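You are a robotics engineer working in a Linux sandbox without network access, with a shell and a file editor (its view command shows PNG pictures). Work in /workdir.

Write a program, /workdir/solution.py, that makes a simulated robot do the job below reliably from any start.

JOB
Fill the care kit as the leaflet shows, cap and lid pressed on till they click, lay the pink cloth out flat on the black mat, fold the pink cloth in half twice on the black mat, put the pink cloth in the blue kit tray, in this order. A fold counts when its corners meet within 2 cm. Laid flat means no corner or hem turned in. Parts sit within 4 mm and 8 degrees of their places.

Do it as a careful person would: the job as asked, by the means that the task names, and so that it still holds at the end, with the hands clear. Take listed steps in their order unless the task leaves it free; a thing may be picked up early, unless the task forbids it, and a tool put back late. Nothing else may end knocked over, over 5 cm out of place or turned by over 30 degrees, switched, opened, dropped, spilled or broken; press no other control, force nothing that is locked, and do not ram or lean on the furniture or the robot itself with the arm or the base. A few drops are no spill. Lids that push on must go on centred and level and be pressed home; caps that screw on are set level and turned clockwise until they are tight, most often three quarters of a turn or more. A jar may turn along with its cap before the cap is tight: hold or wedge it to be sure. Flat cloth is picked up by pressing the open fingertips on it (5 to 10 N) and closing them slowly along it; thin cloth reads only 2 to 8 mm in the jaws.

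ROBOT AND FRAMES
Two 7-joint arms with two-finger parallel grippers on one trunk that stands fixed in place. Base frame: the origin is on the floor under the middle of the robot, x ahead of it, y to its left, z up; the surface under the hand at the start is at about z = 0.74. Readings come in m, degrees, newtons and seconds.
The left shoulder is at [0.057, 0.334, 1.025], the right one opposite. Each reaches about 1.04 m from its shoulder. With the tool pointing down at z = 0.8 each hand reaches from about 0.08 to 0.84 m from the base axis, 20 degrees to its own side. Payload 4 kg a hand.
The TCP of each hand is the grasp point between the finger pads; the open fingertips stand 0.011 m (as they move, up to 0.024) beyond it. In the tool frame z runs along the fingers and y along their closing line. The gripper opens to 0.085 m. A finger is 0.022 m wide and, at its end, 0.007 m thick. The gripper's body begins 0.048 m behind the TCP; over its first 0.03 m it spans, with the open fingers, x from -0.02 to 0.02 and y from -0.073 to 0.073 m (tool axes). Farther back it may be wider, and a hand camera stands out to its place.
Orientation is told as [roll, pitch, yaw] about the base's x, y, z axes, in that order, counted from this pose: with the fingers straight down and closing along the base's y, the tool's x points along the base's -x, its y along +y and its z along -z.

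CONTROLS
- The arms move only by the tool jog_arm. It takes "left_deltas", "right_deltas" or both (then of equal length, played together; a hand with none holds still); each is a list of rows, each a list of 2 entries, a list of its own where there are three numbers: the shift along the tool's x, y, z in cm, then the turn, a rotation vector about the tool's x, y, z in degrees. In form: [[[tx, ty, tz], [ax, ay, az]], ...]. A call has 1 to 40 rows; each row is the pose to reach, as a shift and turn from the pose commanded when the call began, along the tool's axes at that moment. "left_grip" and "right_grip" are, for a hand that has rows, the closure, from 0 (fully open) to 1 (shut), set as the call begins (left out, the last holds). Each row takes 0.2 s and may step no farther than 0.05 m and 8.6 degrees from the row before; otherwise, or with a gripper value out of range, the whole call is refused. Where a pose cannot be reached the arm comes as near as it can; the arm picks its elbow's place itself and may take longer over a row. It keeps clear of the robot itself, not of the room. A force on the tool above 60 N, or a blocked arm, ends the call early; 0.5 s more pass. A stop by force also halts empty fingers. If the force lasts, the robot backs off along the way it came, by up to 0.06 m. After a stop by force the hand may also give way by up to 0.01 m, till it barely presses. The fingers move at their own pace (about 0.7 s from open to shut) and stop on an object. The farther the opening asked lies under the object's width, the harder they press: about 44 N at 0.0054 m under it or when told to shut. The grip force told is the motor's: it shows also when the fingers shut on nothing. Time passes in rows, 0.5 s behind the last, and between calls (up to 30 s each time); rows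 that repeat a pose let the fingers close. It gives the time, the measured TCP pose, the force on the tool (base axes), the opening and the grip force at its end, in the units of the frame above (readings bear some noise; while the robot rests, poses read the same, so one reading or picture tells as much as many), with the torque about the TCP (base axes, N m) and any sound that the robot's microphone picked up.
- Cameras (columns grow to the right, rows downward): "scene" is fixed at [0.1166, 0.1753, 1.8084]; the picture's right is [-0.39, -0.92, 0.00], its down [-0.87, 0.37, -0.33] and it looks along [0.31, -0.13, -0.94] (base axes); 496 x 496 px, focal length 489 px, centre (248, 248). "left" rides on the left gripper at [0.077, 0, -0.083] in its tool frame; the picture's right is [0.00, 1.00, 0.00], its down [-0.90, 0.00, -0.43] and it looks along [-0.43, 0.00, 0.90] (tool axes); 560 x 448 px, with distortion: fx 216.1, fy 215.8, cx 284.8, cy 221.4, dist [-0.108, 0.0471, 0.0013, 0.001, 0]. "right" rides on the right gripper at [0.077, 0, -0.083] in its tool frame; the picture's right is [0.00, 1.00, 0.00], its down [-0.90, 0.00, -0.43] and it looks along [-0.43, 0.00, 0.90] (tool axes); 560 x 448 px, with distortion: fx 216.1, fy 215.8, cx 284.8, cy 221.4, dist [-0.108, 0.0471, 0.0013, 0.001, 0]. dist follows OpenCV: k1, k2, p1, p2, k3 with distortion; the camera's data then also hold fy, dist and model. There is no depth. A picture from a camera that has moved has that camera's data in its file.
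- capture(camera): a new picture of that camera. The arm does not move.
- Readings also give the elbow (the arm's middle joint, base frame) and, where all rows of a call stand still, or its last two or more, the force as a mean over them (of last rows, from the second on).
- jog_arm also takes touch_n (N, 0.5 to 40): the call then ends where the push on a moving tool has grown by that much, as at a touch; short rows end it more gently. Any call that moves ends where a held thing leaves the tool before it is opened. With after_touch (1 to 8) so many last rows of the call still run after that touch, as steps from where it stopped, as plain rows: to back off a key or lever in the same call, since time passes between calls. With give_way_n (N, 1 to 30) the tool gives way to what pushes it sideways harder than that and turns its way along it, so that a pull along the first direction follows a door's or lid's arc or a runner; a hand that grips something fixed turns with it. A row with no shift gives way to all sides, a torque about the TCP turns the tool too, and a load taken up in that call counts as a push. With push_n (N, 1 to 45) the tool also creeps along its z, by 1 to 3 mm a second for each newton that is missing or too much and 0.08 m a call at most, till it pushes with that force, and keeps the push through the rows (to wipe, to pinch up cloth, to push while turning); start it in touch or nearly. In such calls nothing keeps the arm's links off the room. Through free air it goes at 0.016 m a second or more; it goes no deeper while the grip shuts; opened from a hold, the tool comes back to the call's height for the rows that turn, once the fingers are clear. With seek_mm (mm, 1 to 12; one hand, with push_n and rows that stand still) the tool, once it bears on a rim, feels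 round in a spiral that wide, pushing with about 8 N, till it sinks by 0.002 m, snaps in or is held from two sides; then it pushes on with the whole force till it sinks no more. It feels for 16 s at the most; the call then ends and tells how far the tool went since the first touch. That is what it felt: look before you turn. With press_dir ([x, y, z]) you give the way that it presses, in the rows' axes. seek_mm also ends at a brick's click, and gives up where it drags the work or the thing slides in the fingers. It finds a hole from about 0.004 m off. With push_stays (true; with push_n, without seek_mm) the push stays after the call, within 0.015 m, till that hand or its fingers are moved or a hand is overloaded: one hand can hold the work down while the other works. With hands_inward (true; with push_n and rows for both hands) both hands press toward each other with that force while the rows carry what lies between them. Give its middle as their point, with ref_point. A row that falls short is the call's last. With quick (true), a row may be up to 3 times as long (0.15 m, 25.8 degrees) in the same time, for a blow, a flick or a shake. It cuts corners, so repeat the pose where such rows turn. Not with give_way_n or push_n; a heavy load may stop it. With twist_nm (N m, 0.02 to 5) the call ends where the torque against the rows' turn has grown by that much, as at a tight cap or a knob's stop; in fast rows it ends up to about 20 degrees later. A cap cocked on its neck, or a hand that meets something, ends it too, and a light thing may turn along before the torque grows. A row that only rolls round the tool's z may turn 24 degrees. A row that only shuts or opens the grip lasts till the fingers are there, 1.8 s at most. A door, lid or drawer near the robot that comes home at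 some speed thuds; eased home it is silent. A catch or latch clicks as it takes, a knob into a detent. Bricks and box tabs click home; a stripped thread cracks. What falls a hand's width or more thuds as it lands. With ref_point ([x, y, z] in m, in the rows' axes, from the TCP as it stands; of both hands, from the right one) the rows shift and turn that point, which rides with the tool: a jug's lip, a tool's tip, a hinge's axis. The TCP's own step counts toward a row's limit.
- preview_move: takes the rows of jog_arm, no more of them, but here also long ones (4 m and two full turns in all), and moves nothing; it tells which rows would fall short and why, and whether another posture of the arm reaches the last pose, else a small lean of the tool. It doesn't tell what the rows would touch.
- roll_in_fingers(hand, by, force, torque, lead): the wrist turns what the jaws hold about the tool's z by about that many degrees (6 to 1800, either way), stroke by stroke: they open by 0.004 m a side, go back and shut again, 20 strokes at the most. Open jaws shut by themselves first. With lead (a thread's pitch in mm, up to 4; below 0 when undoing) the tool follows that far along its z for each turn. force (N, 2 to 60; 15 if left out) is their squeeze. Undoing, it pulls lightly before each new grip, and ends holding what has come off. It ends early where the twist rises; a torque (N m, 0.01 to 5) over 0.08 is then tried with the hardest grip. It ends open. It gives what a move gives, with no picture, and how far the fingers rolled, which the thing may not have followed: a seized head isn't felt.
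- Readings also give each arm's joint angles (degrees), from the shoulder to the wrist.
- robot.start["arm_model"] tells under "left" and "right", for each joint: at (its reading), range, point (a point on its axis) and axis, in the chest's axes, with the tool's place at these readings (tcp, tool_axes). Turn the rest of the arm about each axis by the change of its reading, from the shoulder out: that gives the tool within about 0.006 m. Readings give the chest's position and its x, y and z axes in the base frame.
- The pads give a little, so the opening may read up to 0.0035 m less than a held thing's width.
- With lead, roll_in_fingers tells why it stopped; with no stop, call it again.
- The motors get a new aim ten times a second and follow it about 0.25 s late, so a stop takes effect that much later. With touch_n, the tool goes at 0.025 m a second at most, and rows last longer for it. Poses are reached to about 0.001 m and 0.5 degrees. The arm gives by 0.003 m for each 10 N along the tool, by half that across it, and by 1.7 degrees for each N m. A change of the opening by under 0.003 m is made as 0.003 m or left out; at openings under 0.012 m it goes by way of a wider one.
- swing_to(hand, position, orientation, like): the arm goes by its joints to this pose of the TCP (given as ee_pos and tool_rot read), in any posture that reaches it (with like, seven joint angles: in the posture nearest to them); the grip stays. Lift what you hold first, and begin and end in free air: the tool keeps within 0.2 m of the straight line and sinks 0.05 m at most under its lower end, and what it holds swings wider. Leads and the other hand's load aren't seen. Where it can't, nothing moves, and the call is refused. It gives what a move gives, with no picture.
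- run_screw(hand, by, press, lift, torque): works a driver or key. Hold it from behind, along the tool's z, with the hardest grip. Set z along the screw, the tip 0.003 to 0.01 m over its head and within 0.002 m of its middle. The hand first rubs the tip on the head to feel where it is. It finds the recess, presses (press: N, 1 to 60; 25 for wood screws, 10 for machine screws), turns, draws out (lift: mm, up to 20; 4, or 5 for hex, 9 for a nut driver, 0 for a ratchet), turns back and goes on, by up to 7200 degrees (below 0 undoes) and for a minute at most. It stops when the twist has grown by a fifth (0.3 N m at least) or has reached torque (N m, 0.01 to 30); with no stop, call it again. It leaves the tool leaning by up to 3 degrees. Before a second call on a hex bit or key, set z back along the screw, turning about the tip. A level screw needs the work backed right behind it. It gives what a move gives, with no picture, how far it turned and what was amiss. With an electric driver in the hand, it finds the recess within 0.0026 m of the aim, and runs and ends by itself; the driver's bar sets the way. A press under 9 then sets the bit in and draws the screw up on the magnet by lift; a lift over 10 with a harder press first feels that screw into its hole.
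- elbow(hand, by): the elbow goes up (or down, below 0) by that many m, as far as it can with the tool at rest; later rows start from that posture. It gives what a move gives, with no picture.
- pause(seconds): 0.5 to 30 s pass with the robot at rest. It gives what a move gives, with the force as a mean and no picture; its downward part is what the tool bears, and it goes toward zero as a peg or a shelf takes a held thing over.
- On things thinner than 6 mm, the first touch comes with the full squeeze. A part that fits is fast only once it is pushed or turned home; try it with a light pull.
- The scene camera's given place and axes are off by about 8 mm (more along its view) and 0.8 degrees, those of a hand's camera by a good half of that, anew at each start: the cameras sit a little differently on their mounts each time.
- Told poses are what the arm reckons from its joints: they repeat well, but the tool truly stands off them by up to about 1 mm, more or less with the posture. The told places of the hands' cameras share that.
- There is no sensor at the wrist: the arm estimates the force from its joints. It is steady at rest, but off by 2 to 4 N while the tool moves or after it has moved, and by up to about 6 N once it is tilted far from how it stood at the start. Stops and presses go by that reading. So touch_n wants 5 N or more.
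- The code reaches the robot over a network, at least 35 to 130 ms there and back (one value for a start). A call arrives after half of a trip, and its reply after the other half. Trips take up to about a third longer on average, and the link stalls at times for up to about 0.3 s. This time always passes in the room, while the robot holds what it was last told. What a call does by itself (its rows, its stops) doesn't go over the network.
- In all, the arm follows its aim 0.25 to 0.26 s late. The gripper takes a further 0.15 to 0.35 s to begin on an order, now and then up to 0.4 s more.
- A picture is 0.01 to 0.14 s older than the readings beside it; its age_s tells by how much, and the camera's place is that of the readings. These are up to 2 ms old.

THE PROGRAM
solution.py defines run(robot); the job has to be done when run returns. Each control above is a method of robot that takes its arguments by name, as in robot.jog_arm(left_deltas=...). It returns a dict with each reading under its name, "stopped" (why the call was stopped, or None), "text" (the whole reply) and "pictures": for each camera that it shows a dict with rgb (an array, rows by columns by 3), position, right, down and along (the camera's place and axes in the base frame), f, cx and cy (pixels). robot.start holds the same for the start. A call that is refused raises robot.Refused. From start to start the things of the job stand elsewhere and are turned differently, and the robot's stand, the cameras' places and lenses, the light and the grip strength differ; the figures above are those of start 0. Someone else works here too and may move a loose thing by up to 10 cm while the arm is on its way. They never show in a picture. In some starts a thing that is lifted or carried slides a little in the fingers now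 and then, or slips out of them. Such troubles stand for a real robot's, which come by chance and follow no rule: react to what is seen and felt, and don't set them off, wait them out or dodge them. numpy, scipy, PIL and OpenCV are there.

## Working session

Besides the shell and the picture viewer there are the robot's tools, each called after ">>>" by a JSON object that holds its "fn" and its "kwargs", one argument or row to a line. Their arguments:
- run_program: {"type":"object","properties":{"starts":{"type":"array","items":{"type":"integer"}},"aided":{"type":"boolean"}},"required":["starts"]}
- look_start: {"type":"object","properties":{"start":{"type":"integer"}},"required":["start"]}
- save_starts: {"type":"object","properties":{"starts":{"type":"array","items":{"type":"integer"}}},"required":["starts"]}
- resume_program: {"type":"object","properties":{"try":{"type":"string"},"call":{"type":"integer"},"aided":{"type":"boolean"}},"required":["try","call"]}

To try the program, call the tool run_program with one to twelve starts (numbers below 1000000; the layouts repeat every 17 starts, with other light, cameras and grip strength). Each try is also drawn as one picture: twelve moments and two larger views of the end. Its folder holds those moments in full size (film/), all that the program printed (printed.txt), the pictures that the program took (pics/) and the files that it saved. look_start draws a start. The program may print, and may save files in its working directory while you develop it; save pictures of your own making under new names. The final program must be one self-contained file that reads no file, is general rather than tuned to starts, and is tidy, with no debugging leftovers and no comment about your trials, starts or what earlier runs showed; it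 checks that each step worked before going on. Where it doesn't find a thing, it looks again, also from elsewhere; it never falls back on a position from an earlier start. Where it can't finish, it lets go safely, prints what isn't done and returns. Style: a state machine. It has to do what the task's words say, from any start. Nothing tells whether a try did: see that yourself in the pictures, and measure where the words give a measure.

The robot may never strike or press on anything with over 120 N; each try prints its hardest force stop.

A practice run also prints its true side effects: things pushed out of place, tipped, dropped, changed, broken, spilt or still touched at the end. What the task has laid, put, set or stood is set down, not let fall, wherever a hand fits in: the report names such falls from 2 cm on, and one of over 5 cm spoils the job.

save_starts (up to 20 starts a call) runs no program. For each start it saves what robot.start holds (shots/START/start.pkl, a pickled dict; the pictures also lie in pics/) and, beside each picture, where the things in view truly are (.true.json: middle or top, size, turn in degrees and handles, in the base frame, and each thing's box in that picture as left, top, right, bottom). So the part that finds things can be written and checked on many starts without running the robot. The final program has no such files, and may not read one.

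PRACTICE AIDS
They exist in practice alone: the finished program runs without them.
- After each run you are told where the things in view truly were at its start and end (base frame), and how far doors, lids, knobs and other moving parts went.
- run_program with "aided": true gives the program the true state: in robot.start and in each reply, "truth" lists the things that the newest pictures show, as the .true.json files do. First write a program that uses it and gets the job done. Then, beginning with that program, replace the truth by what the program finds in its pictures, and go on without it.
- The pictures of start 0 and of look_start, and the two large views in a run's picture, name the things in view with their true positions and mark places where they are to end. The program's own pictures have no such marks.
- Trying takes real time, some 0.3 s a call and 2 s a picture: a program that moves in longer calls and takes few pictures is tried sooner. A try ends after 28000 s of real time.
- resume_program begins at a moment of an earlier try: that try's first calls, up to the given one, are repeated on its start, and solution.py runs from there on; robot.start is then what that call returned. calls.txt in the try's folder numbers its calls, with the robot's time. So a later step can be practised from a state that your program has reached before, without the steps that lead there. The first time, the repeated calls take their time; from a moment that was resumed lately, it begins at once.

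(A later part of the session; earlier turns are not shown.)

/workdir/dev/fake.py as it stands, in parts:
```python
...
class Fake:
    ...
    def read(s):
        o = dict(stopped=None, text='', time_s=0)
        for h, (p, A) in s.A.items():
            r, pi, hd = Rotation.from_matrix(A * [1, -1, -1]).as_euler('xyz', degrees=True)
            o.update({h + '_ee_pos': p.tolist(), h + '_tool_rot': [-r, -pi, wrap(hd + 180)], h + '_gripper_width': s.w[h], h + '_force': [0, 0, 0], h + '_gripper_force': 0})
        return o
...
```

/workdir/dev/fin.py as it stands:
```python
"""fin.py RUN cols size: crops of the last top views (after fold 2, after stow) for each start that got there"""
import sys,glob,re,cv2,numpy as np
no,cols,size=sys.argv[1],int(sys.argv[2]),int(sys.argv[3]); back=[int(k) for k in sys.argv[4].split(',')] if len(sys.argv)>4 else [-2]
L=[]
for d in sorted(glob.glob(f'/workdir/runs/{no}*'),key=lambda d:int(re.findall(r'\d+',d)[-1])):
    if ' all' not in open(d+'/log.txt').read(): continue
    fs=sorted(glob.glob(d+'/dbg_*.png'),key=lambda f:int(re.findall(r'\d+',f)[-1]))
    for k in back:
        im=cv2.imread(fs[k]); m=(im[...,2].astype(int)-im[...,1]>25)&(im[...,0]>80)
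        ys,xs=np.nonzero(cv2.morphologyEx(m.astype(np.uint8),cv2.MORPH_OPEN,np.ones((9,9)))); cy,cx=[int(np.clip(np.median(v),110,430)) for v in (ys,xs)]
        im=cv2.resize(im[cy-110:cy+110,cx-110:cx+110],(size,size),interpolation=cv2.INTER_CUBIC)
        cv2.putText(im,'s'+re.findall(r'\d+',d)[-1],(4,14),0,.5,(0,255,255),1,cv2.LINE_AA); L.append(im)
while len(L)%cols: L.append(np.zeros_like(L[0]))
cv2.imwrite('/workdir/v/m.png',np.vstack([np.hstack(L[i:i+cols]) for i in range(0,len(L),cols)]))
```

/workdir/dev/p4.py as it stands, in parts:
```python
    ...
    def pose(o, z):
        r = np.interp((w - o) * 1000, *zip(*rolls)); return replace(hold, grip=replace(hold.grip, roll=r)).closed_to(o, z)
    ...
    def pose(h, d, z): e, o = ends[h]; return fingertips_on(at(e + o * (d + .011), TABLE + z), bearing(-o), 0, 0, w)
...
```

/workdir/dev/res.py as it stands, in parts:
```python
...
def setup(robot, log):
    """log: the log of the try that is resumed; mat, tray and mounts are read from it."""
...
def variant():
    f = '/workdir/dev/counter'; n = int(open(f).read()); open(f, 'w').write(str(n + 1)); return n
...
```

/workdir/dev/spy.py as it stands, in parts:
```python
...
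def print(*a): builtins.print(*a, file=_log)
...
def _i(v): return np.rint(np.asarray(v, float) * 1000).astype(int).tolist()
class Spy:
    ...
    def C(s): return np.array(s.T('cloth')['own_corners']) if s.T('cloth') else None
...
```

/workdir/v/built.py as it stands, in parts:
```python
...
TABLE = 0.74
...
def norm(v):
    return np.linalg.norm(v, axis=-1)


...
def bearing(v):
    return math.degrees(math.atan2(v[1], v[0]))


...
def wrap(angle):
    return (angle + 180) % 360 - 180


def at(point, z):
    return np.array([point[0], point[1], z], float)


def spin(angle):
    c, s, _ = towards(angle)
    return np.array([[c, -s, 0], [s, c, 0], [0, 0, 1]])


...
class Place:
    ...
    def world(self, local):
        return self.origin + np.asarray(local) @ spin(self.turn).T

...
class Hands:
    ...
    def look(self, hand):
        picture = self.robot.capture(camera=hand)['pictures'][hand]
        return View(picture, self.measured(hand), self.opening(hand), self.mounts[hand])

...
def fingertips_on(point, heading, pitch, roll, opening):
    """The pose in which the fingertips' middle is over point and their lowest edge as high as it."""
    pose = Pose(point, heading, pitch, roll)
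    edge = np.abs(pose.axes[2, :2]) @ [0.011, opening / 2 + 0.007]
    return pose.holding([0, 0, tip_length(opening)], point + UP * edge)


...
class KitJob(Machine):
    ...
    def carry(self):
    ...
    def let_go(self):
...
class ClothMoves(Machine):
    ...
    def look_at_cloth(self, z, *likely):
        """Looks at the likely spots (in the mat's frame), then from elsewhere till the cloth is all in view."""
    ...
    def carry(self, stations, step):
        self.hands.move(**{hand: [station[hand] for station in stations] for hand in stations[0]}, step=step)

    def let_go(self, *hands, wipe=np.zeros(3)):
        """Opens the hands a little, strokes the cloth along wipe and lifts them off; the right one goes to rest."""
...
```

```bash
cd /workdir && cat src/61_clothjob.py src/90_run.py src/50_job.py
```

```text
class ClothJob(ClothMoves):
    """Lays the cloth flat, folds it twice and puts it in the tray."""

    def __init__(self, hands, kit):
        super().__init__(hands)
        self.kit = kit
        self.folds = 0
        self.least_lack, self.stalled = math.inf, 0  # the flattest that it has lain, and how many looks ago
        self.dragged_to = []

    # ---- finding the mat and the cloth

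    def begin(self):
        self.hands.move(right=[self.hands.pose['right'].at_least(OVER_PARTS + 0.05), REST['right']])
        return self.calibrate

    def find_mat(self):
        for spot in ((0.48, 0.2), (0.4, 0.05), (0.55, 0.35), (0.6, 0.1)):
            view = self.look_from('left', lookout('left', spot, 0.48, pitch=10))
            self.mat = spot_mat(view)
            if self.mat:
                return view
        raise GiveUp('the mat is nowhere to be seen')

    def calibrate(self):
        """Finds how the left camera sits on its hand, and what stands behind the mat."""
        self.count('calibrate', 3)
        views = [self.find_mat()]
        ahead = azimuth('left', self.mat.origin)
        for x, y, height, heading, pitch in ((0, 0, 0.26, ahead + 90, 0), (-0.03, 0, 0.26, ahead - 90, 0),
                                             (0, 0, 0.42, 0, 8), (0.08, -0.1, 0.42, 0, 25), (0.12, 0.15, 0.42, 0, 28)):
            views.append(self.look_from('left', lookout('left', self.mat.world([x, y, 0]), height, heading, pitch)))
        self.mat, mount, share = align(MAT_OUTLINE, self.mat, views, self.hands.mounts['left'])
        if share < 0.6:
            return self.calibrate
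        self.hands.mounts['left'] = mount
        self.room = Room(self.mat, views, self.kit)
        return self.inspect

    def inspect(self):
        """Looks at the cloth and decides what it needs next."""
        self.count('look at the cloth', 60)
        shape = self.look_at_cloth(TABLE + 0.001 * 2 ** self.folds)
        on_mat = self.room.margin(shape.outline).min() > 0.002
        if self.folds == 2 and shape.is_rectangle(SIDE / 2 - 0.006, SIDE / 2):
            return self.stow
        if self.folds and shape.is_rectangle(SIDE / 2, SIDE):
            return self.fold_twice
        if self.folds or shape.lack < self.least_lack - 0.006:
            self.folds, self.least_lack, self.stalled = 0, shape.lack, 0
        else:
            self.stalled += 1
        if shape.is_flat(0.01 if self.stalled < 3 else 0.02):
            return self.fold_once if on_mat else self.centre
        if self.stalled >= 8:
            return self.lift_and_lay
        if shape.area < 0.052:
            return self.draw_out
        if self.stalled in (2, 5) and shape.lack < 0.04:
            return self.iron
        return self.centre if self.stalled == 3 else self.smooth

    # ---- laying it flat

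    def drag(self, options, otherwise=None):
        """Makes the cheapest drag that the hand has room for, of options (cost, start, end)."""
        def cost(option):
            return option[0] + 3 * sum(norm(option[1] - end) < 0.03 for end in self.dragged_to[-3:])

        for _, start, end in sorted(options, key=cost):
            way = self.sliding_way(start, end)
            if way:
                self.dragged_to.append(end)
                self.slide(way)
                return self.inspect
        return otherwise or self.lift_and_lay

    def draw_out(self):
        """Draws a heap's most corner-like tip over the mat, so that the cloth trails out behind it."""
        shape, options = self.shape, []
        ends = self.mat.world(grid(0.18, 0.02))
        ends = ends[(ends[:, 0] < self.mat.origin[0] + 0.15) & (self.room.margin(ends) > 0.012)]
        for tip in shape.tips:
            way, length = unit(ends - tip.inside + 1e-9), norm(ends - tip.inside)
            outward = unit(unit(tip.point - shape.middle) - 0.5 * tip.inward)
            middles = shape.middle + way * np.maximum(length - 0.1, 0)[:, None]
            cost = (min(tip.flaw, 5) + 5 * (1 - way @ outward) + 4 * ramp(length, 0.14, 0.0)
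                    + 25 * norm(middles - self.mat.world([-0.01, -0.02, 0])))
            options.append((cost.min(), tip.inside, ends[cost.argmin()]))
        return self.drag(options)

    def corner_drags(self, unrolling):
        """Outward drags of the corners, rated by where they leave the cloth and by how much they unroll of it.

        What is turned under sticks to the mat, so it rolls out as the rest is drawn away from it.
        """
        shape, options = self.shape, []
        rim, gaps = shape.shortfalls()
        missing = norm(gaps)
        slants, lengths = np.array(list(itertools.product(range(-40, 41, 10), np.arange(0.06 if self.stalled else 0.03, 0.25, 0.015)))).T
        for tip in shape.tips:
            ends = tip.inside - lengths[:, None] * np.array([spin(slant) @ tip.inward for slant in slants])
            moved, turns = shape.dragged(tip.inside, ends, rim)
            outline, _ = shape.dragged(tip.inside, ends, shape.outline[::20])
            rolled = 0.4 * ((moved - rim) * unit(gaps + 1e-9)).sum(-1)
            rolled = np.minimum(rolled, np.maximum(rolled, 0) * ramp(missing, 0.02, 0.04))
            left = np.maximum(missing + rolled, -0.01) * (missing > 0.009)
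            cost = (unrolling * (1000 * left.mean(1) + 500 * left.max(1))
                    + 300 * np.maximum(0.03 - self.room.margin(moved), 0).mean(1)
                    + 300 * (~self.room.on_table(outline, 0) | (self.room.gap(outline) < 0.005)).mean(1)
                    + 0.15 * np.abs(wrap(4 * (shape.whole.turn + turns)) / 4)
                    + 2 / (1 + self.stalled) * np.clip(tip.flaw - 1.5, 0, 6) + (slants / 35) ** 2)
            cost[~self.room.on_table(ends, 0.018)] = math.inf
            options += [(cost[k], tip.inside, ends[k]) for k in np.argsort(cost)[:6] if cost[k] < math.inf]
        return options

    def smooth(self):
        return self.drag(self.corner_drags(unrolling=True))

    def centre(self):
        return self.drag(self.corner_drags(unrolling=False))

    def iron(self):
        """What does not roll out may be curled up: strokes it down toward its place."""
        rim, gaps = self.shape.shortfalls()
        point, gap = max(zip(rim, gaps), key=lambda pair: norm(pair[1]))
        start = point - gap - 0.016 * unit(gap)
        ends = [start + length * unit(gap) for length in (0.06, 0.04, 0.02)]
        return self.drag([(-norm(end - start), start, end) for end in ends if self.room.on_table(end, 0.012)], self.centre)

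    def lift_and_lay(self):
        """What dragging does not undo falls open when the cloth hangs by two neighbouring corners."""
        self.count('lift the cloth', 8)
        shape, plans, self.least_lack = self.shape, [], math.inf
        for first, second in itertools.permutations([tip for tip in shape.tips if tip.angle < 130], 2):
            beyond = shape.share_beyond(first.point, second.point)
            if 0.17 < norm(second.point - first.point) < 0.32 and beyond < 0.3:
                holds = self.pair_holds(first, second)
                if holds:
                    plans.append((min(first.flaw, 5) + min(second.flaw, 5) + 10 * beyond
                                  + sum(hold.cost for hold in holds.values()) / 3, holds))
        if not plans:
            return self.draw_out
        self.shake_out(min(plans, key=lambda plan: plan[0])[1])
        return self.inspect

    # ---- folding it

    def fold_once(self):
        """Both hands lift the cloth by the ends of its middle line, so that the halves hang equally long."""
        near_right, far_right, far_left, near_left = self.shape.corners()
        # Wrinkles run along the longer diagonal, so a side's slack lies in its half toward that.
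        skew = np.clip((norm(far_right - near_left) - norm(far_left - near_right)) / 0.01, -0.6, 0.6)
        left, right = ((near + far) / 2 + unit(far - near) * share * max(0, SIDE - norm(far - near)) / 2
                       for near, far, share in ((near_left, far_left, -skew), (near_right, far_right, skew)))
        inward = {'left': unit(right - left), 'right': unit(left - right)}
        onward = np.cross(inward['right'], UP)
        holds = {hand: self.best_hold(hand, end + inward[hand] * 0.014, onward, RIDGE)
                 for hand, end in (('left', left), ('right', right))}
        if not all(holds.values()):
            return self.centre
        if not self.approach(holds):
            self.let_go(*holds)
            return self.inspect
        self.gather(holds := self.land(holds))
        for hand, other in itertools.permutations(holds):
            if self.holding(other) and not self.holding(hand):  # a ridge that is lifted runs on to the far hem
                self.hands.move(**{one: self.hands.pose[one].shifted(UP * 0.025) for one in holds}, step=0.012)
                self.hands.set_opening(RIDGE.opening, hand)
                self.gather(self.land({hand: replace(holds[hand], pose=holds[hand].pose.shifted(inward[hand] * 0.01))}))
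        if self.holding(*holds):
            self.folds = 1
            self.trail(self.mat.world([0.04, -0.048, 0]), self.mat.way(0), 0.21, 0.025)
        else:
            self.let_go(*holds)
        return self.inspect

    def fold_twice(self):
        """Lifts the strip by its middle line too: the left hand at the first fold, the right at both open hems."""
        self.count('fold the cloth again', 5)
        near_right, far_right, far_left, near_left = self.shape.corners()
        back = np.cross(unit(near_left + far_left - near_right - far_right), UP)
        hem, fold = self.shape.hem(-back, (near_right + near_left) / 2), self.shape.hem(back, (far_right + far_left) / 2)
        self.hands.move(left=tips_at(self.mat.world([0.1, 0.2, 0.22]), 0))
        if not self.approach({'right': astride('right', hem, back, 2)}):
            self.let_go('right')
            return self.inspect
        right, left = self.stand_on_lower_hem(hem, back), astride('left', fold - back * VAR['inside'], -back, VAR['pitch'])
        self.hover('left', left.pose, RIDGE.opening)
        holds = {**self.land({'left': left}), 'right': right}
        if self.gather(holds) and self.hands.opening('right') > TWO_LAYERS and self.draw_taut(right, back):
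            self.folds = 2
            self.trail(self.mat.world([0.0, -0.125, 0]), self.mat.way(-90), 0.28, 0.0)
        else:
            self.spread(holds)
        return self.inspect

    # ---- putting it in the tray

    def stow(self):
        """Draws the folded cloth by its last fold over the tray's rim, so that its layers never hang free."""
        tries = self.count('put the cloth in the tray', 6)
        self.hands.move(left=REST['left'])
        self.kit.find_tray()
        near_right, far_right, *_ = self.shape.corners()
        tray, along = self.kit.tray, unit(far_right - near_right)
        inward = np.cross(UP, along)
        fold = self.shape.hem(-inward, (near_right + far_right) / 2)
        entered = self.room.in_tray(fold, 0.02)
        hold = self.best_hold('right', fold, inward, FLAP) or Hold(tips_at(at(fold, TABLE), bearing(along)), inward, FLAP)
        heading = hold.pose.heading + wrap(tray.turn - bearing(along))
        if not self.approach({'right': hold}) or not self.pinch_flap(hold, max(0.007 - 0.002 * tries, 0.001) + 0.004 * entered):
            self.let_go('right')
            return self.check_stowed
        way = [at(self.hands.pose['right'].tip - inward * 0.005, TABLE + 0.03)] + [
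            tray.world(COMPARTMENT + [0, y, z]) for y, z in ((0.144, 0.075), (-0.006, 0.075), (-0.041, 0.04), (-0.066, 0.011))]
        self.hands.move(right=[tips_at(point, heading) for point in way[:1] + way[1 + 2 * entered:]], step=0.015)
        self.let_go('right')
        return self.check_stowed

    def check_stowed(self):
        shape = self.look_at_cloth(TABLE + 0.008, self.mat.local(self.kit.tray.world(COMPARTMENT + [0, 0.05, 0]))[:2])
        return self.finish if self.room.in_tray(shape.outline, -0.004).all() else self.stow

    def finish(self):
        self.hands.move(left=REST['left'])

    def recover(self):
        """Trails what is still held down onto the mat, lets go and clears the hands away."""
        poses = dict(self.hands.pose)
        held = [hand for hand in poses if 0.0003 < self.hands.opening(hand) < 0.012 and poses[hand].tip[2] > TABLE + 0.05]
        if held:
            middle = np.mean([poses[hand].tip for hand in held], 0)
            for x, sink in ((-0.1, 0), (0.05, middle[2] - TABLE - 0.012)):
                shift = [self.mat.origin[0] + x - middle[0], 0, 0]
                self.hands.move(**{hand: tips_at(poses[hand].tip + shift - UP * sink, poses[hand].heading)
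                                   for hand in held}, step=0.025)
        self.hands.set_opening(0.04, 'left', 'right')
        for hand in ('left', 'right'):
            self.hands.move(**{hand: self.hands.pose[hand].at_least(OVER_PARTS + 0.05)})
        for hand in ('right', 'left'):
            self.hands.swing(hand, REST[hand])
        return self.inspect


def run(robot):
    hands = Hands(robot)
    kit = KitJob(hands)
    try:
        kit.run()
        ClothJob(hands, kit).run()
    except GiveUp as reason:
        print('Not done:', reason)


# ---------------------------------------------------------------------------- the state machines

REST = {'left': Pose(np.array([0.5, 0.35, 1.05]), 0, 20), 'right': Pose(np.array([0.4, -0.4, 1.05]), 20, 20)}
OVER_PARTS = TABLE + 0.11  # nothing of the kit stands this high


def lookout(hand, point, height, heading=0.0, pitch=0.0):
    """The pose that has the hand's camera straight above point."""
    return reaching(hand, Pose(point, heading, pitch).holding(CAMERA_ON_TOOL, at(point, TABLE + height)), CAMERA_ON_TOOL)


class Machine:
    """Each state is a method that does one step and returns the next state, or None at the end."""

    def __init__(self, hands):
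        self.hands = hands
        self.tries = {}

    def run(self):
        state = self.begin
        while state:
            try:
                state = state()
            except Interrupted as reason:
                print('Interrupted:', reason)
                self.count('recover', 12)
                state = self.recover

    def count(self, what, most):
        """Counts a try at something and gives up when there have been too many."""
        self.tries[what] = self.tries.get(what, 0) + 1
        if self.tries[what] > most:
            raise GiveUp(f'too many tries: {what}')
        return self.tries[what]

    def look_from(self, hand, pose, opening=None):
        now = self.hands.pose[hand]
        self.hands.move(**{hand: [now.at_least(min(pose.point[2], OVER_PARTS + 0.03)), pose]}, opening=opening)
        return self.hands.look(hand)


KIT_ORDER = ('tin', 'blower', 'mist', 'lid', 'cap', 'brush', 'swab', 'dropper')  # the leaflet's steps
CLOSURES = {'lid': ('tin', 0.024), 'cap': ('mist', 0.066)}  # what it closes, and how high it sits on that
FINGER_ROOM = 0.016


class KitJob(Machine):
    """Fills the kit with the right hand."""

    def __init__(self, hands):
        super().__init__(hands)
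        self.tray = None
        self.views = []  # the last survey of the loose parts
        self.loose = {}  # name: foot, of the parts on the table
        self.seated = {}  # name: foot in the tray's frame
        self.held = None  # (name, the hand's pose at the part's foot)
        self.goal = None  # the hand's pose when the held part is home

    # ---- finding the kit

    def begin(self):
        for hand in ('left', 'right'):
            self.hands.swing(hand, REST[hand])
        self.hands.set_opening(FULL_OPENING, 'left', 'right')
        return self.calibrate

    def empty_pockets(self):
        return [name for name in POCKETS if name not in self.seated]

    def find_tray(self):
        """Looks over the table from one spot after another till the tray shows."""
        for spot in (self.tray.origin if self.tray else (0.52, -0.2), (0.42, -0.05), (0.62, -0.3), (0.45, -0.4)):
            view = self.look_from('right', lookout('right', spot, 0.45, pitch=12))
            rough = spot_tray(view)
            if rough:
                self.tray, _, share = align(tray_outline(self.empty_pockets()), rough, [view])
                if share > 0.35:
                    return view
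        raise GiveUp('the tray is nowhere to be seen')

    def calibrate(self):
        """Finds how the right camera sits on its hand, from views of the pockets from several sides."""
        self.count('calibrate', 3)
        views = [self.find_tray()]
        block = self.tray.world([-0.1, 0, 0])
        ahead = azimuth('right', block)
        for heading, height in ((0, 0.23), (90, 0.23), (0, 0.32), (-90, 0.23)):
            spot = block + 0.02 * towards(ahead + heading)
            views.append(self.look_from('right', lookout('right', spot, height, ahead + heading)))
        self.tray, mount, share = align(tray_outline(POCKETS), self.tray, views, self.hands.mounts['right'])
        if share < 0.75:
            return self.calibrate
        self.hands.mounts['right'] = mount
        return self.survey

    def survey(self):
        """Finds the parts that are still on the table."""
        spots = ((-0.12, -0.1), (0.03, -0.12), (0.16, -0.14), (0.18, -0.33), (0.03, -0.33), (-0.12, -0.33))
        self.views = [self.look_from('right', lookout('right', self.tray.origin + [x, y, 0], 0.36, pitch=16))
                      for x, y in spots]
        feet = self.tray.origin + [0.08, -0.15, 0] + grid(0.36, 0.004)
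        feet = feet[(np.abs(self.tray.local(feet)[:, :2]) > TRAY_HALF + 0.005).any(1)]
        self.loose = {}
        for name, part in PARTS.items():
            if name not in self.seated:
                foot, likeness = part.spot(self.views, feet)
                if likeness > 0.35:
                    self.loose[name] = foot
                    feet = feet[norm(feet - foot) > part.radius + 0.006]
        return self.pick

    # ---- filling the kit

    def seat_of(self, name):
        """Where the part's foot belongs."""
        if name in CLOSURES:
            under, height = CLOSURES[name]
            return self.tray.world(self.seated[under]) + UP * height
        return at(self.tray.world(POCKETS[name]), TRAY_FLOOR)

    def standing(self, *but):
        feet = {**self.loose, **{name: self.tray.world(foot) for name, foot in self.seated.items()}}
        return [(PARTS[name], foot) for name, foot in feet.items() if name not in but]

    def setting_pose(self, name, pitch):
        under = CLOSURES.get(name, (name,))[0]
        return best_pose(PARTS[name], self.seat_of(name), pitch, 0.008, self.tray, self.standing(name, under))

    def picking_pose(self, name):
        """The hold that leaves most room, both where the part stands and where it goes."""
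        best = (math.inf, None)
        for pitch in sorted(range(-36, 37, 4), key=abs):
            if abs(pitch) / 6 < best[0]:
                cost, pose = best_pose(PARTS[name], self.loose[name], pitch, FINGER_ROOM, self.tray,
                                       self.standing(name), self.views)
                if pose:
                    cost += abs(pitch) / 6 + self.setting_pose(name, pitch)[0]
                    best = min(best, (cost, pose), key=lambda option: option[0])
        if best[1] is None:
            raise GiveUp(f'the {name} is out of reach')
        return best[1]

    def look_down_on(self, point, pose, hanging=0.025):
        """A view from straight above point, with the hand turned much as in pose and its load over all parts."""
        above = replace(pose, pitch=np.clip(pose.pitch, -8, 16)).holding(CAMERA_ON_TOOL, point)
        above = above.at_least(OVER_PARTS + hanging)
        if not reachable('right', above):
            heading = azimuth('right', point) if pose.pitch >= 0 else pose.heading
            above = lookout('right', point, 0.25 + hanging, heading)
        self.hands.move(right=[self.hands.pose['right'].at_least(OVER_PARTS + hanging), above])
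        return self.hands.look('right')

    def measure(self, name, foot, pose, views=()):
        """The exact foot of the part if it stands at about the given one, else None."""
        part = PARTS[name]
        view = self.look_down_on(foot, pose)
        foot = at(centre_of_rings(view, foot + UP * part.rim_height, part.rim_radius), foot[2])
        return foot if part.likeness([view, *views], np.array([foot + UP * part.height / 2]))[0] > 0.3 else None

    def pick(self):
        name = next((name for name in KIT_ORDER if name not in self.seated), None)
        if name is None:
            return None
        self.count(name, 5)
        if name not in self.loose:
            return self.survey
        part, pose = PARTS[name], self.picking_pose(name)
        foot = self.measure(name, self.loose[name], pose)
        if foot is None:
            return self.survey
        pose = holding_pose(part, foot, pose.heading, pose.pitch)
        self.hands.move(right=pose.at_least(OVER_PARTS + 0.025), opening=part.width + FINGER_ROOM)
        if self.hands.feel('right', pose, 8):
            raise Interrupted('the fingers met something')
        self.hands.set_opening(part.width - 0.011, 'right')
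        if not -0.009 < self.hands.opening('right') - part.width < 0.003:
            raise Interrupted('the fingers are empty')
        self.held = name, pose.shifted(-foot)
        del self.loose[name]
        return self.carry

    def carry(self):
        name, hold = self.held
        part = PARTS[name]
        pose = self.setting_pose(name, hold.pitch)[1]
        view = self.look_down_on(self.seat_of(name), pose, hold.point[2])
        tray, _, share = align(tray_outline(self.empty_pockets()), self.tray, [view])
        if share < 0.35:
            self.find_tray()
            return self.carry
        self.tray = tray
        seat = self.seat_of(name)
        if name in CLOSURES:
            under = PARTS[CLOSURES[name][0]]
            rim = centre_of_rings(view, at(seat, TRAY_FLOOR + under.rim_height), under.rim_radius)
            entry = TRAY_FLOOR + under.height
        else:
            rim = centre_of_rings(view, at(seat, BLOCK_TOP), POCKETS[name][2])
            entry = BLOCK_TOP
        self.goal = holding_pose(part, at(rim, seat[2]), pose.heading, hold.pitch)
        self.hands.move(right=[self.goal.at_least(OVER_PARTS + hold.point[2]),
                               self.goal.shifted(UP * (entry - seat[2] + 0.02))])
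        return self.press_on if name in CLOSURES else self.insert

    def short_of_goal(self):
        return self.hands.measured('right').point[2] - self.goal.point[2]

    def insert(self):
        self.hands.feel('right', self.goal.shifted(-UP * 0.004))
        if self.short_of_goal() > 0.003:
            self.hands.press('right', 12, 3, seek_mm=4)
        return self.let_go

    def press_on(self):
        self.hands.feel('right', self.goal.shifted(-UP * 0.004))
        for force in (20, 30):
            if not self.hands.heard_click():
                self.hands.press('right', force, 6)
        return self.let_go

    def let_go(self):
        name, _ = self.held
        self.hands.set_opening(PARTS[name].width + 0.008, 'right')
        self.held = None
        self.hands.move(right=self.hands.pose['right'].at_least(OVER_PARTS + 0.035))
        seat = self.seat_of(name)
        foot = self.measure(name, seat, self.hands.pose['right'], [self.hands.look('right')])
        if foot is None or norm(foot - seat) > 0.003:
            return self.survey
        self.seated[name] = self.tray.local(seat)
        return self.pick

    def recover(self):
        self.held = None
        self.hands.set_opening(min(FULL_OPENING, self.hands.opening('right') + 0.015), 'right')
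        return self.survey
```

```bash
cd /workdir && cp -r src dev/src_ctx14a && python3 dev/xs.py 084 5 0.6 None lifted && ls v/ && cat dev/xs.py
```

```text
a.png
b.png
built.py
m.png
m1.png
scenes0.png
scenes1.png
scenes2.png
truth.txt
"""xs.py RUN cols scale [crop] [pattern]: montage of the x_*.png pictures"""
import sys, glob, os, cv2, numpy as np
runs, cols, sc = sys.argv[1].split(','), int(sys.argv[2]), float(sys.argv[3])
crop = eval(sys.argv[4]) if len(sys.argv) > 4 else None
pats = sys.argv[5].split(',') if len(sys.argv) > 5 else ['']
L = []
for r in runs:
  for d in sorted(glob.glob(f'/workdir/runs/{r}*'), key=lambda d: int(d.split('start')[-1])):
    for f in sorted(f for p in pats for f in glob.glob(f'{d}/x_*{p}*.png')):
        im = cv2.imread(f)
        if crop: im = im[crop[1]:crop[3], crop[0]:crop[2]]
        im = cv2.resize(im, None, fx=sc, fy=sc, interpolation=cv2.INTER_AREA if sc < 1 else cv2.INTER_CUBIC)
        cv2.putText(im, d.split('/')[-1].replace('_start', 's') + ' ' + os.path.basename(f)[2:-4], (4, 14), 0, 0.5, (0, 255, 255), 1, cv2.LINE_AA); L.append(im)
while len(L) % cols: L.append(np.zeros_like(L[0]))
cv2.imwrite('/workdir/v/m.png', np.vstack([np.hstack(L[i:i + cols]) for i in range(0, len(L), cols)]))
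```

View /workdir/v/m.png

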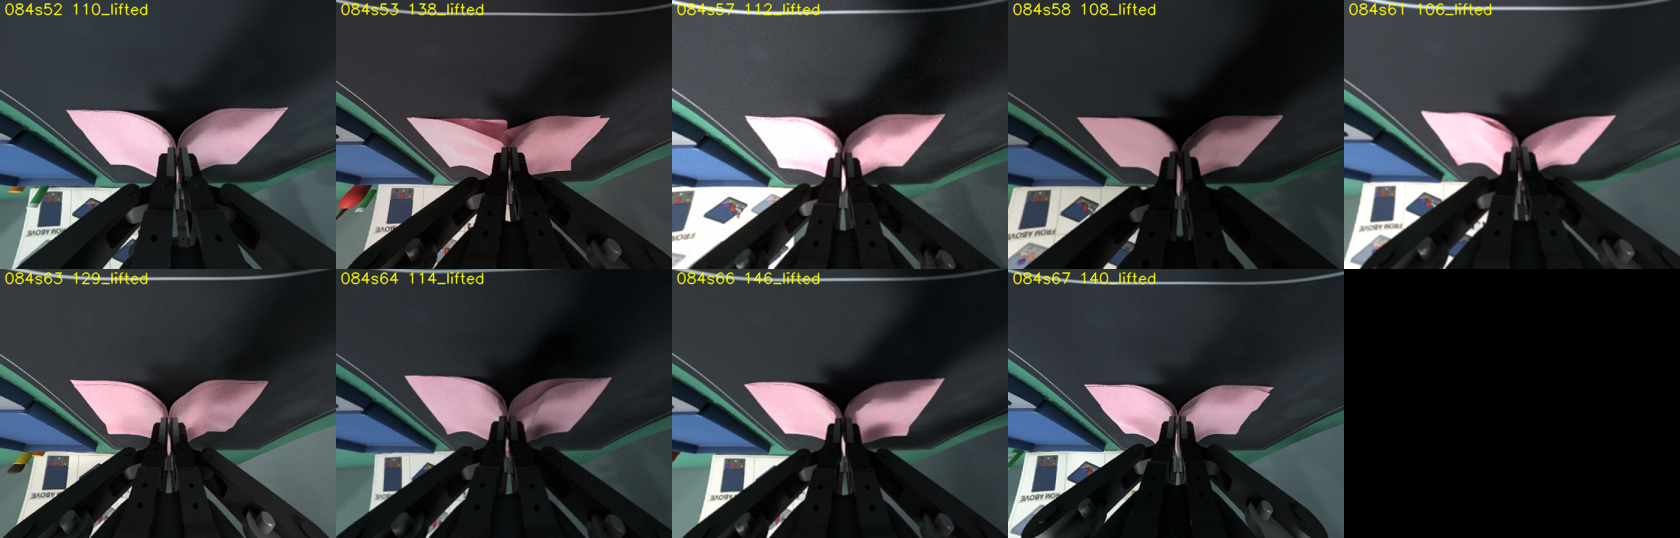

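```bash
cd /workdir && cat dev/res.py; cat dev/spy.py; cat dev/mk.sh; cat dev/nokit.py; grep -n "" runs/084_start57/calls.txt | sed -n 95,135p | cut -c1-160
```

```text
# ---- set-up for resumed experiments (aided): given mat and mounts, no obstacles
import re as _re
def setup(robot, log):
    """log: the log of the try that is resumed; mat, tray and mounts are read from it."""
    rows = [eval(l.split('align', 1)[1]) for l in open(log) if l.strip().startswith('align')]
    rows = [r for r in rows if r[2]]
    (tray, tturn, rmount, _), (mat, mturn, lmount, _) = rows[0], rows[-1]
    robot.start = robot.pause(seconds=0.5)
    hands = Hands(robot); kit = KitJob(hands)
    hands.mounts = {'left': np.array(lmount) / 1000, 'right': np.array(rmount) / 1000}
    kit.tray = Place(at(np.array(tray) / 1000, TABLE), tturn)
    for n in KIT_ORDER: kit.seated[n] = kit.tray.local(kit.seat_of(n))
    job = SPY.job = ClothJob(hands, kit)
    job.mat = Place(at(np.array(mat) / 1000, TABLE), mturn)
    job.room = Room(job.mat, [], kit)
    job.room.gaps = np.maximum(job.mat.origin[0] + 0.2 - square(job.mat.origin + grid(0.6, Room.STEP))[..., 0], 0)
    SPY.flat = np.array([[1, 1, 0], [1, -1, 0], [-1, -1, 0], [-1, 1, 0]])
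    return job
def variant():
    f = '/workdir/dev/counter'; n = int(open(f).read()); open(f, 'w').write(str(n + 1)); return n
def shot(job, tag, hand='left'):
    v = job.hands.look(hand); cv2.imwrite(f'x_{SPY.n:03d}_{tag}.png', v.rgb[..., ::-1].astype(np.uint8)); return v
def say(job, tag):
    print('SAY', tag, _i(SPY.C() - job.mat.origin), 'jaws', [_r(job.hands.opening(h)) for h in ('left', 'right')])


# ---- development wrapper
import builtins, time as _time, pickle as _pickle
CAP = 1e9
_log = open('log.txt', 'a', buffering=1)
def print(*a): builtins.print(*a, file=_log)
_NAMES = dict(tin='silver polish tin', blower='red dust blower', mist='blue mist bottle', lid='purple tin lid', cap='orange pump cap', brush='yellow port brush', swab='green swab tube', dropper='brown dropper bottle', tray='blue kit tray', cloth='pink cloth', mat='black mat')
def _r(v, k=1000, n=1): return (np.asarray(v, float) * k).round(n).tolist()
def _i(v): return np.rint(np.asarray(v, float) * 1000).astype(int).tolist()
class Spy:
    def __init__(s, r):
        s.r = r; s.start = r.start; s.Refused = r.Refused; s.n = 0; s.truth = {}; s.t0 = _time.time(); s.take(r.start); s.last = r.start; s.job = None; s.story = []; s.state = ''; s.dbg = None
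    def take(s, out):
        s.truth.update({t['name']: t for t in out.get('truth', [])})
    def T(s, n): return s.truth.get(_NAMES[n])
    def C(s): return np.array(s.T('cloth')['own_corners']) if s.T('cloth') else None
    def __getattr__(s, name):
        def call(**kw):
            out = getattr(s.r, name)(**kw); s.n += 1; s.take(out)
            if name != 'capture': s.last = out
            notes = ' '.join(l for l in out['text'].split('\n') if not l.startswith(('left_', 'right_', 'time_s', 'chest', 'left joints', 'right joints', 'truth')))
            if name == 'capture':
                h = kw['camera']; print(f'  #{s.n} capture {h}')
                if h == 'scene': return out
                cv2.imwrite(f'shot_{s.n:03d}.png', out['pictures'][h]['rgb'][..., ::-1]) if isinstance(s.job, ClothJob) else 0; q = s.job.hands.measured(h); _pickle.dump((out['pictures'][h], (q.point, *q.angles), s.job.hands.opening(h), s.job.hands.mounts.get(h), out.get('truth')), open(f'cap_{s.n:03d}.pkl', 'wb'))
            else:
                hs = [h for h in ('left', 'right') if h + '_deltas' in kw or kw.get('hand') == h]
                opts = {k: (round(float(v), 2) if isinstance(v, float) else v) for k, v in kw.items() if not k.endswith('deltas') and k not in ('press_dir', 'position', 'orientation', 'like')}
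                print(f'  #{s.n} t={out["time_s"]}', opts, *[f"{h[0]} {_r(out[h+'_ee_pos'])} {out[h+'_tool_rot']} F={out[h+'_force']} w={out[h+'_gripper_width']*1000:.1f}/{out[h+'_gripper_force']}" for h in hs], notes[:260])
                if getattr(s.job, 'held', None) and s.T(s.job.held[0]): t = s.T(s.job.held[0]); print('      inhand', s.job.held[0], _r(np.array(t['centre']) - out['right_ee_pos'], n=0), t['tilt'])
                if isinstance(s.job, ClothJob) and s.job.mat and s.T('cloth'): print('      cloth', _i(s.C() - s.job.mat.origin), s.T('cloth').get('lies_open'))
            return out
        return call
def _trace(cls, name, show=None):
    f = getattr(cls, name)
    def g(self, *a, **k):
        if show is None:
            SPY.job = self; SPY.state = name; print(f'STATE {name} t={SPY.last.get("time_s")} wall={_time.time()-SPY.t0:.0f}')
            if SPY.last.get('time_s', 0) > CAP and name in ('inspect', 'survey', 'pick'): raise GiveUp('CAP')
        out = f(self, *a, **k)
        if show: print('   ', name, show(self, out, *a))
        return out
    g.__name__ = name
    setattr(cls, name, g)
def _tracef(name, show):
    f = globals()[name]
    def g(*a, **k):
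        out = f(*a, **k); print('   ', name, show(out, *a)); return out
    globals()[name] = g
def _err(n, p):
    t = SPY.T(n)
    return f'{n} {_r(p)}' + (f' err {_r((np.array(p) - t["centre"])[:2])} z {t["foot_top_z"]} tilt {t["tilt"]}' if t else '')
_PN = {id(p): n for n, p in PARTS.items()}
_HELP = {'find_mat', 'find_tray', 'empty_pockets', 'standing', 'short_of_goal', 'holds', 'let_go_', 'look_at_cloth'}
for _c in (KitJob, ClothJob):
    for _n in [n for n, f in vars(_c).items() if hasattr(f, '__code__') and n not in _HELP and f.__code__.co_argcount == 1 and not f.__code__.co_flags & 4]: _trace(_c, _n)
_trace(KitJob, 'measure', lambda s, o, n, *a: None if o is None else _err(n, o))
_trace(KitJob, 'picking_pose', lambda s, o, n: (n, o.angles.round()))
_trace(Part, 'spot', lambda s, o, *a: (_err(_PN[id(s)], o[0]), round(float(o[1]), 2)))
_tracef('align', lambda o, *a: (_r(o[0].origin[:2]), round(o[0].turn, 2), None if o[1] is None else _r(o[1]), round(float(o[2]), 2)))
_tracef('centre_of_rings', lambda o, v, g, *a: (_r(o), 'moved', _r((o - g)[:2])))

def _px(p): return tuple(int(round(x)) for x in ((SPY.dbg[1][1] + .27 - p[1]) * 1000, (SPY.dbg[1][0] + .27 - p[0]) * 1000))
def _save(): cv2.imwrite(SPY.dbg[2], SPY.dbg[0])
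def _note(text):
    SPY.story.append(text); print('  NOTE', text)
    if SPY.dbg: SPY.dbg[3] += 1; cv2.putText(SPY.dbg[0], text, (4, 540 - 24 * SPY.dbg[3]), 0, .8, (0, 255, 255), 2, cv2.LINE_AA); _save()
def _drawn(o, view, middle, room, z=TABLE):
    shape, whole = o
    if shape is None or not whole: return None
    cells = at(middle, z) + grid(0.27, 0.001)[::-1]
    im = np.ascontiguousarray(square(np.stack([view.sample(view.rgb[..., k], cells) for k in (2, 1, 0)], -1)).astype(np.uint8))
    im[square((room.gap(cells) > 0) & (room.gap(cells) < .006))] = (0, 0, 200)
    SPY.dbg = [im, middle, f'dbg_{SPY.n:03d}.png', 0]
    for t in shape.tips:
        c = (0, 255, 0) if t.flaw < 2 else (0, 160, 255)
        cv2.circle(im, _px(t.point), 5, c, 1, cv2.LINE_AA); cv2.putText(im, f'{t.flaw:.1f}', np.add(_px(t.point), (7, -5)).tolist(), 0, .6, c, 1, cv2.LINE_AA)
    C = SPY.C()
    if C is not None:
        for k, c in enumerate(C):
            cv2.drawMarker(im, _px(c), (255, 255, 0), cv2.MARKER_TILTED_CROSS, 7); cv2.putText(im, f'c{k}' + (f':{(c[2]-TABLE)*1000:.0f}' if c[2] > TABLE + .0075 else ''), np.add(_px(c), (5, 18)).tolist(), 0, .6, (255, 255, 0), 1, cv2.LINE_AA)
    _note(f'{shape.area / SIDE ** 2 * 100:.0f}'); print('    open', SPY.T('cloth') and SPY.T('cloth').get('lies_open'))
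    folds = getattr(SPY.job, 'folds', 0)
    if C is not None and folds == 1:
        o = np.argsort(-C[:, 1]); L, R = (sorted(k, key=lambda i: -SPY.flat[i, 0]) for k in (o[:2], o[2:]))
        _note('T-B' + ''.join(str(_i((C[k[1]] - C[k[0]])[:2])).replace(' ', '') for k in (L, R)))
    elif C is not None and folds == 2: _note(f'all{_i(norm(C[:, None] - C).max())}'); _note(''.join(str(_i((C[k] - C[np.argmax(SPY.flat @ [1, -1, 0])])[:2])).replace(' ', '') for k in np.argsort(-SPY.flat @ [2, -1, 0])[1:]))
    elif C is not None: SPY.flat = C
    return round(shape.area, 4), [(_i(t.point[:2] - room.mat.origin[:2]), round(t.angle), round(float(t.flaw), 1)) for t in shape.tips]
_tracef('cloth_shape', _drawn)
_tracef('hem_shift', lambda o, *a: o and _r(o))
def _slid(s, o, way):
    cv2.arrowedLine(SPY.dbg[0], _px(way[0].tip), _px(way[-1].tip), (0, 0, 255), 2, cv2.LINE_AA, tipLength=.1); _save(); SPY.story.append({'smooth': 'S', 'draw_out': 'D', 'centre': 'C', 'iron': 'I'}.get(SPY.state, '?'))
    return [(_i(q.tip - s.mat.origin), q.angles.round().tolist()) for q in way]
_trace(ClothMoves, 'slide', _slid)
def _pinched(s, o, holds):
    out = []
    for h, hold in holds.items():
        p = hold.pose.point + hold.pose.axes[:, 2] * tip_length(hold.grip.opening); y = hold.pose.axes[:, 1] * hold.grip.opening / 2
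        cv2.line(SPY.dbg[0], _px(p - y), _px(p + y), (255, 0, 0) if s.holding(h) else (0, 0, 255), 2, cv2.LINE_AA); cv2.putText(SPY.dbg[0], h[0], np.add(_px(p), (6, 0)).tolist(), 0, .6, (255, 0, 0), 1, cv2.LINE_AA)
        out.append((h, hold.pose.angles.round().tolist(), round(hold.turn), s.hands.opening(h)))
    _save(); SPY.story.append('P' + '/'.join(f'{s.hands.opening(h) * 1000:.1f}' for h in holds))
    return out
_trace(ClothMoves, 'gather', _pinched)
_trace(Shape, 'lies_in', lambda s, o, v: o or _note('MOVED'))
_trace(Shape, 'is_flat', lambda s, o, sl: (o, _i(s.lack), s.whole.turn))
_trace(Shape, 'is_rectangle', lambda s, o, w, l: (o, _i(sorted(cv2.minAreaRect(s.outline[:, :2].astype(np.float32))[1])), round(s.area / w / l, 2)))
_trace(ClothMoves, 'trail', lambda s, o, *a: '')
_lg = ClothMoves.let_go
def _let_go(self, *hs, **k):
    SPY.story.append('J' + '/'.join(f'{self.hands.opening(h) * 1000:.1f}' for h in hs)); _lg(self, *hs, **k)
ClothMoves.let_go = _let_go
for _n, _t in (('draw_taut', 'R'), ('pinch_flap', 'F')): _trace(ClothMoves, _n, lambda s, o, *a, _t=_t: SPY.story.append(f'{_t}{s.hands.opening("right") * 1000:.1f}'))
_trace(Shape, 'corners', lambda s, o: ('sides', _i(norm(o - np.roll(o, -1, 0))), 'diag', _i(norm(o[:2] - o[2:]))))
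_hs0 = hem_shift
def hem_shift(*a):
    o = _hs0(*a); SPY.story.append('h-' if o is None else f'h{o * 1000:.0f}'); return o
_run = run
def run(robot):
    global SPY
    SPY = Spy(robot)
    try: _run(SPY)
    finally: print('STORY', ' '.join(SPY.story))
    pass
#!/bin/bash
# mk.sh [extra dev files]: build solution.py with the development wrapper
cd /workdir; cat src/*.py dev/spy.py "$@" > solution.py; python3 -m py_compile solution.py


def _run(robot):
    hands = Hands(robot); kit = SPY.job = KitJob(hands)
    kit.begin(); kit.calibrate()
    for n in KIT_ORDER: kit.seated[n] = kit.tray.local(kit.seat_of(n))
    try: ClothJob(hands, kit).run()
    except GiveUp as reason: print('Not done:', reason)
95:95 200.2 s jog_arm
96:96 202.7 s jog_arm
97:97 203.9 s jog_arm
98:98 205.5 s jog_arm
99:99 206.9 s jog_arm
100:100 208.5 s jog_arm
101:101 209.7 s jog_arm
102:102 210.8 s jog_arm
103:103 212.0 s jog_arm
104:104 213.9 s jog_arm
105:105 215.7 s jog_arm
106:106 216.7 s jog_arm
107:107 218.3 s jog_arm
108:108 221.4 s jog_arm
109:109 223.2 s jog_arm
110:110 223.2 s capture
111:111 225.1 s jog_arm
112:112 225.1 s capture
113:113 225.4 s capture
114:114 230.0 s jog_arm
115:115 230.1 s capture
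116:116 236.1 s jog_arm
117:117 237.6 s jog_arm
118:118 238.6 s jog_arm
119:119 240.2 s jog_arm
120:120 246.3 s jog_arm
121:121 248.9 s jog_arm
122:122 248.9 s capture
123:123 252.0 s jog_arm
124:124 255.3 s jog_arm
125:125 255.4 s capture
126:126 259.3 s jog_arm
127:127 259.3 s capture
128:128 261.4 s jog_arm
129:129 262.6 s jog_arm
130:130 263.7 s jog_arm
131:131 264.9 s jog_arm
132:132 266.5 s jog_arm
133:133 267.7 s jog_arm
134:134 273.7 s jog_arm
135:135 275.0 s jog_arm
```

```bash
cd /workdir && python3 dev/xs.py 084 5 0.6 None hangl && cp v/m.png v/a.png && python3 dev/fin.py 084 5 300 -2
```

```text
(no output)
```

View /workdir/v/a.png

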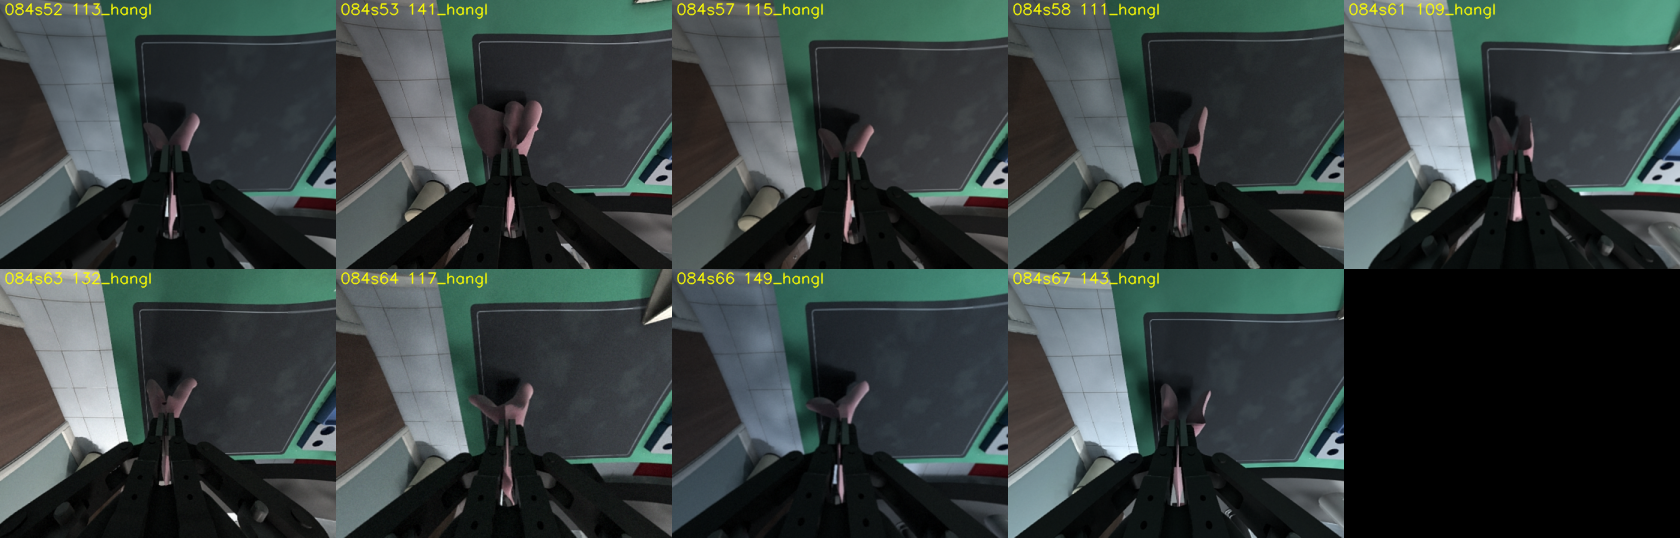

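View /workdir/v/m.png

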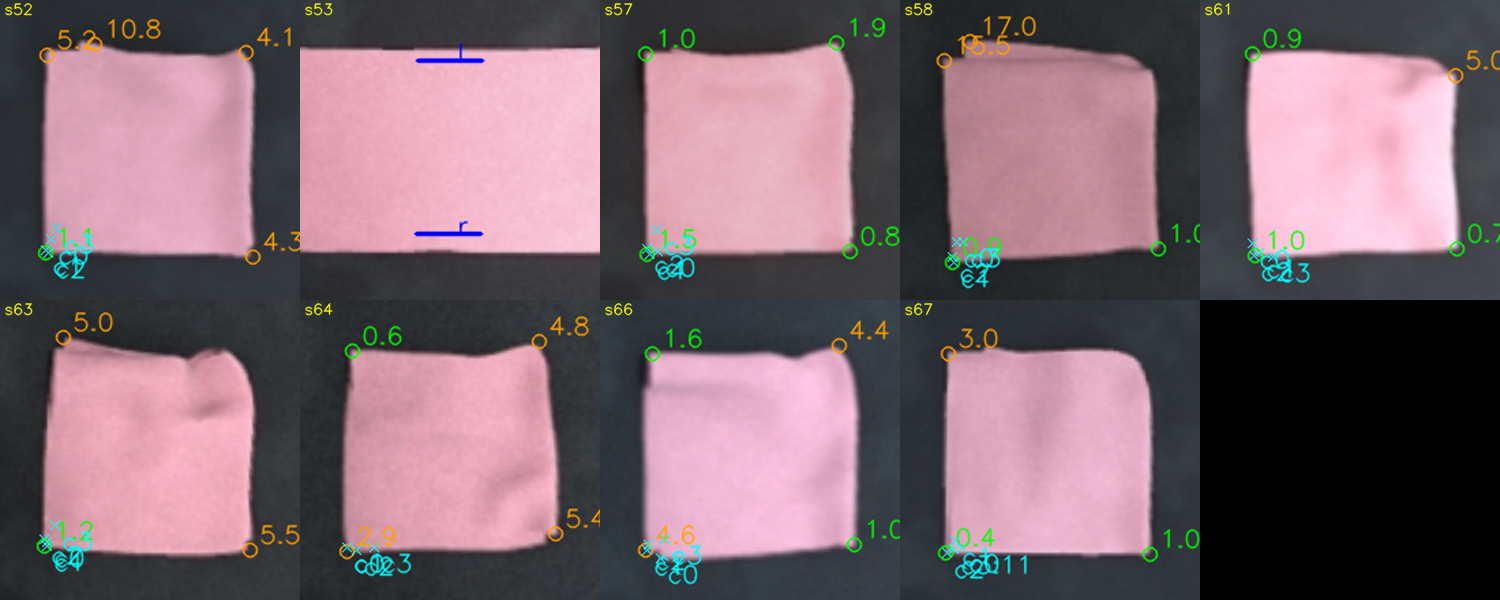

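```bash
cd /workdir && ls runs/084_start*/x_*liftl* && cat > dev/e36.py <<'EOF'
PLAN = eval(open('/workdir/dev/plan').read())
def trail2(self, end, onward, run, beta=0, side=0.0, taut=0.995, top=0.165):
    def station(middle, height):
        turn = wrap(2 * (bearing(poses['left'].tip - poses['right'].tip) - bearing(onward) - 90)) / -2
        return {hand: fingertips_on(at(middle + spin(turn) @ (pose.tip - start) * taut, TABLE + height),
                                    pose.heading + turn, pose.pitch, 0, 0) for hand, pose in poses.items()}
    poses = dict(self.hands.pose)
    start = (poses['left'].tip + poses['right'].tip) / 2
    way = spin(beta) @ onward
    across = spin(90) @ onward
    end0 = end - across * side
    self.carry([station(start, top), station(end0 - way * run, top)], 0.02)
    rep('hang')
    st = [station(end0 - way * run * left, height) for left, height in ((0.93, 0.128), (0.74, 0.112), (0.45, 0.07), (0.115, 0.02), (0, 0.006))]
    if side: st = st[:-1] + [station(end0 + across * side * 0.7 - way * 0.008, 0.012), station(end, 0.006)]
    self.carry(st, 0.015)
    self.let_go(*poses)
def rep(tag):
    SPY.job.hands.look('left'); C = SPY.C()
    o = ORDER
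    SPY.story.append(tag + f' all{_i(norm(C[:, None] - C).max())} ' + ''.join(str(_i((C[k] - C[o[0]])[[0, 2] if tag == 'hang' else [0, 1]])).replace(' ', '') for k in o[1:]))
def _run(robot):
    global ORDER
    s, v = PLAN[variant()]
    job = setup(robot, f'/workdir/runs/084_start{s}/log.txt')
    job.hands.look('right'); C = SPY.C()
    # B-right, B-left, T-right, T-left: taken from the flat cloth of the log
    flat = [eval(l.split('cloth', 1)[1].rsplit(']', 1)[0] + ']') for l in open(f'/workdir/runs/084_start{s}/log.txt').read().split('STATE fold_once')[0].split('\n') if l.startswith('      cloth')][-1]
    ORDER = np.argsort(-np.array(flat) @ [2, -1, 0])
    SPY.story.append(f's{s} {v}')
    trail2(job, job.mat.world([0.04, -0.125, 0]), job.mat.way(-90), 0.28, **v)
    job.look_at_cloth(TABLE + 0.004); rep('laid')
    builtins.print(' '.join(SPY.story))
EOF
cat > dev/plan <<'EOF'
[(s, v) for s in (57, 63) for v in (dict(beta=20), dict(beta=38), dict(side=.05))]
EOF
echo 0 > dev/counter; dev/mk.sh dev/res.py dev/e36.py
```

```text
runs/084_start52/x_111_liftl.png
runs/084_start53/x_139_liftl.png
runs/084_start57/x_113_liftl.png
runs/084_start58/x_109_liftl.png
runs/084_start61/x_107_liftl.png
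runs/084_start63/x_130_liftl.png
runs/084_start64/x_115_liftl.png
runs/084_start66/x_147_liftl.png
runs/084_start67/x_141_liftl.png
```

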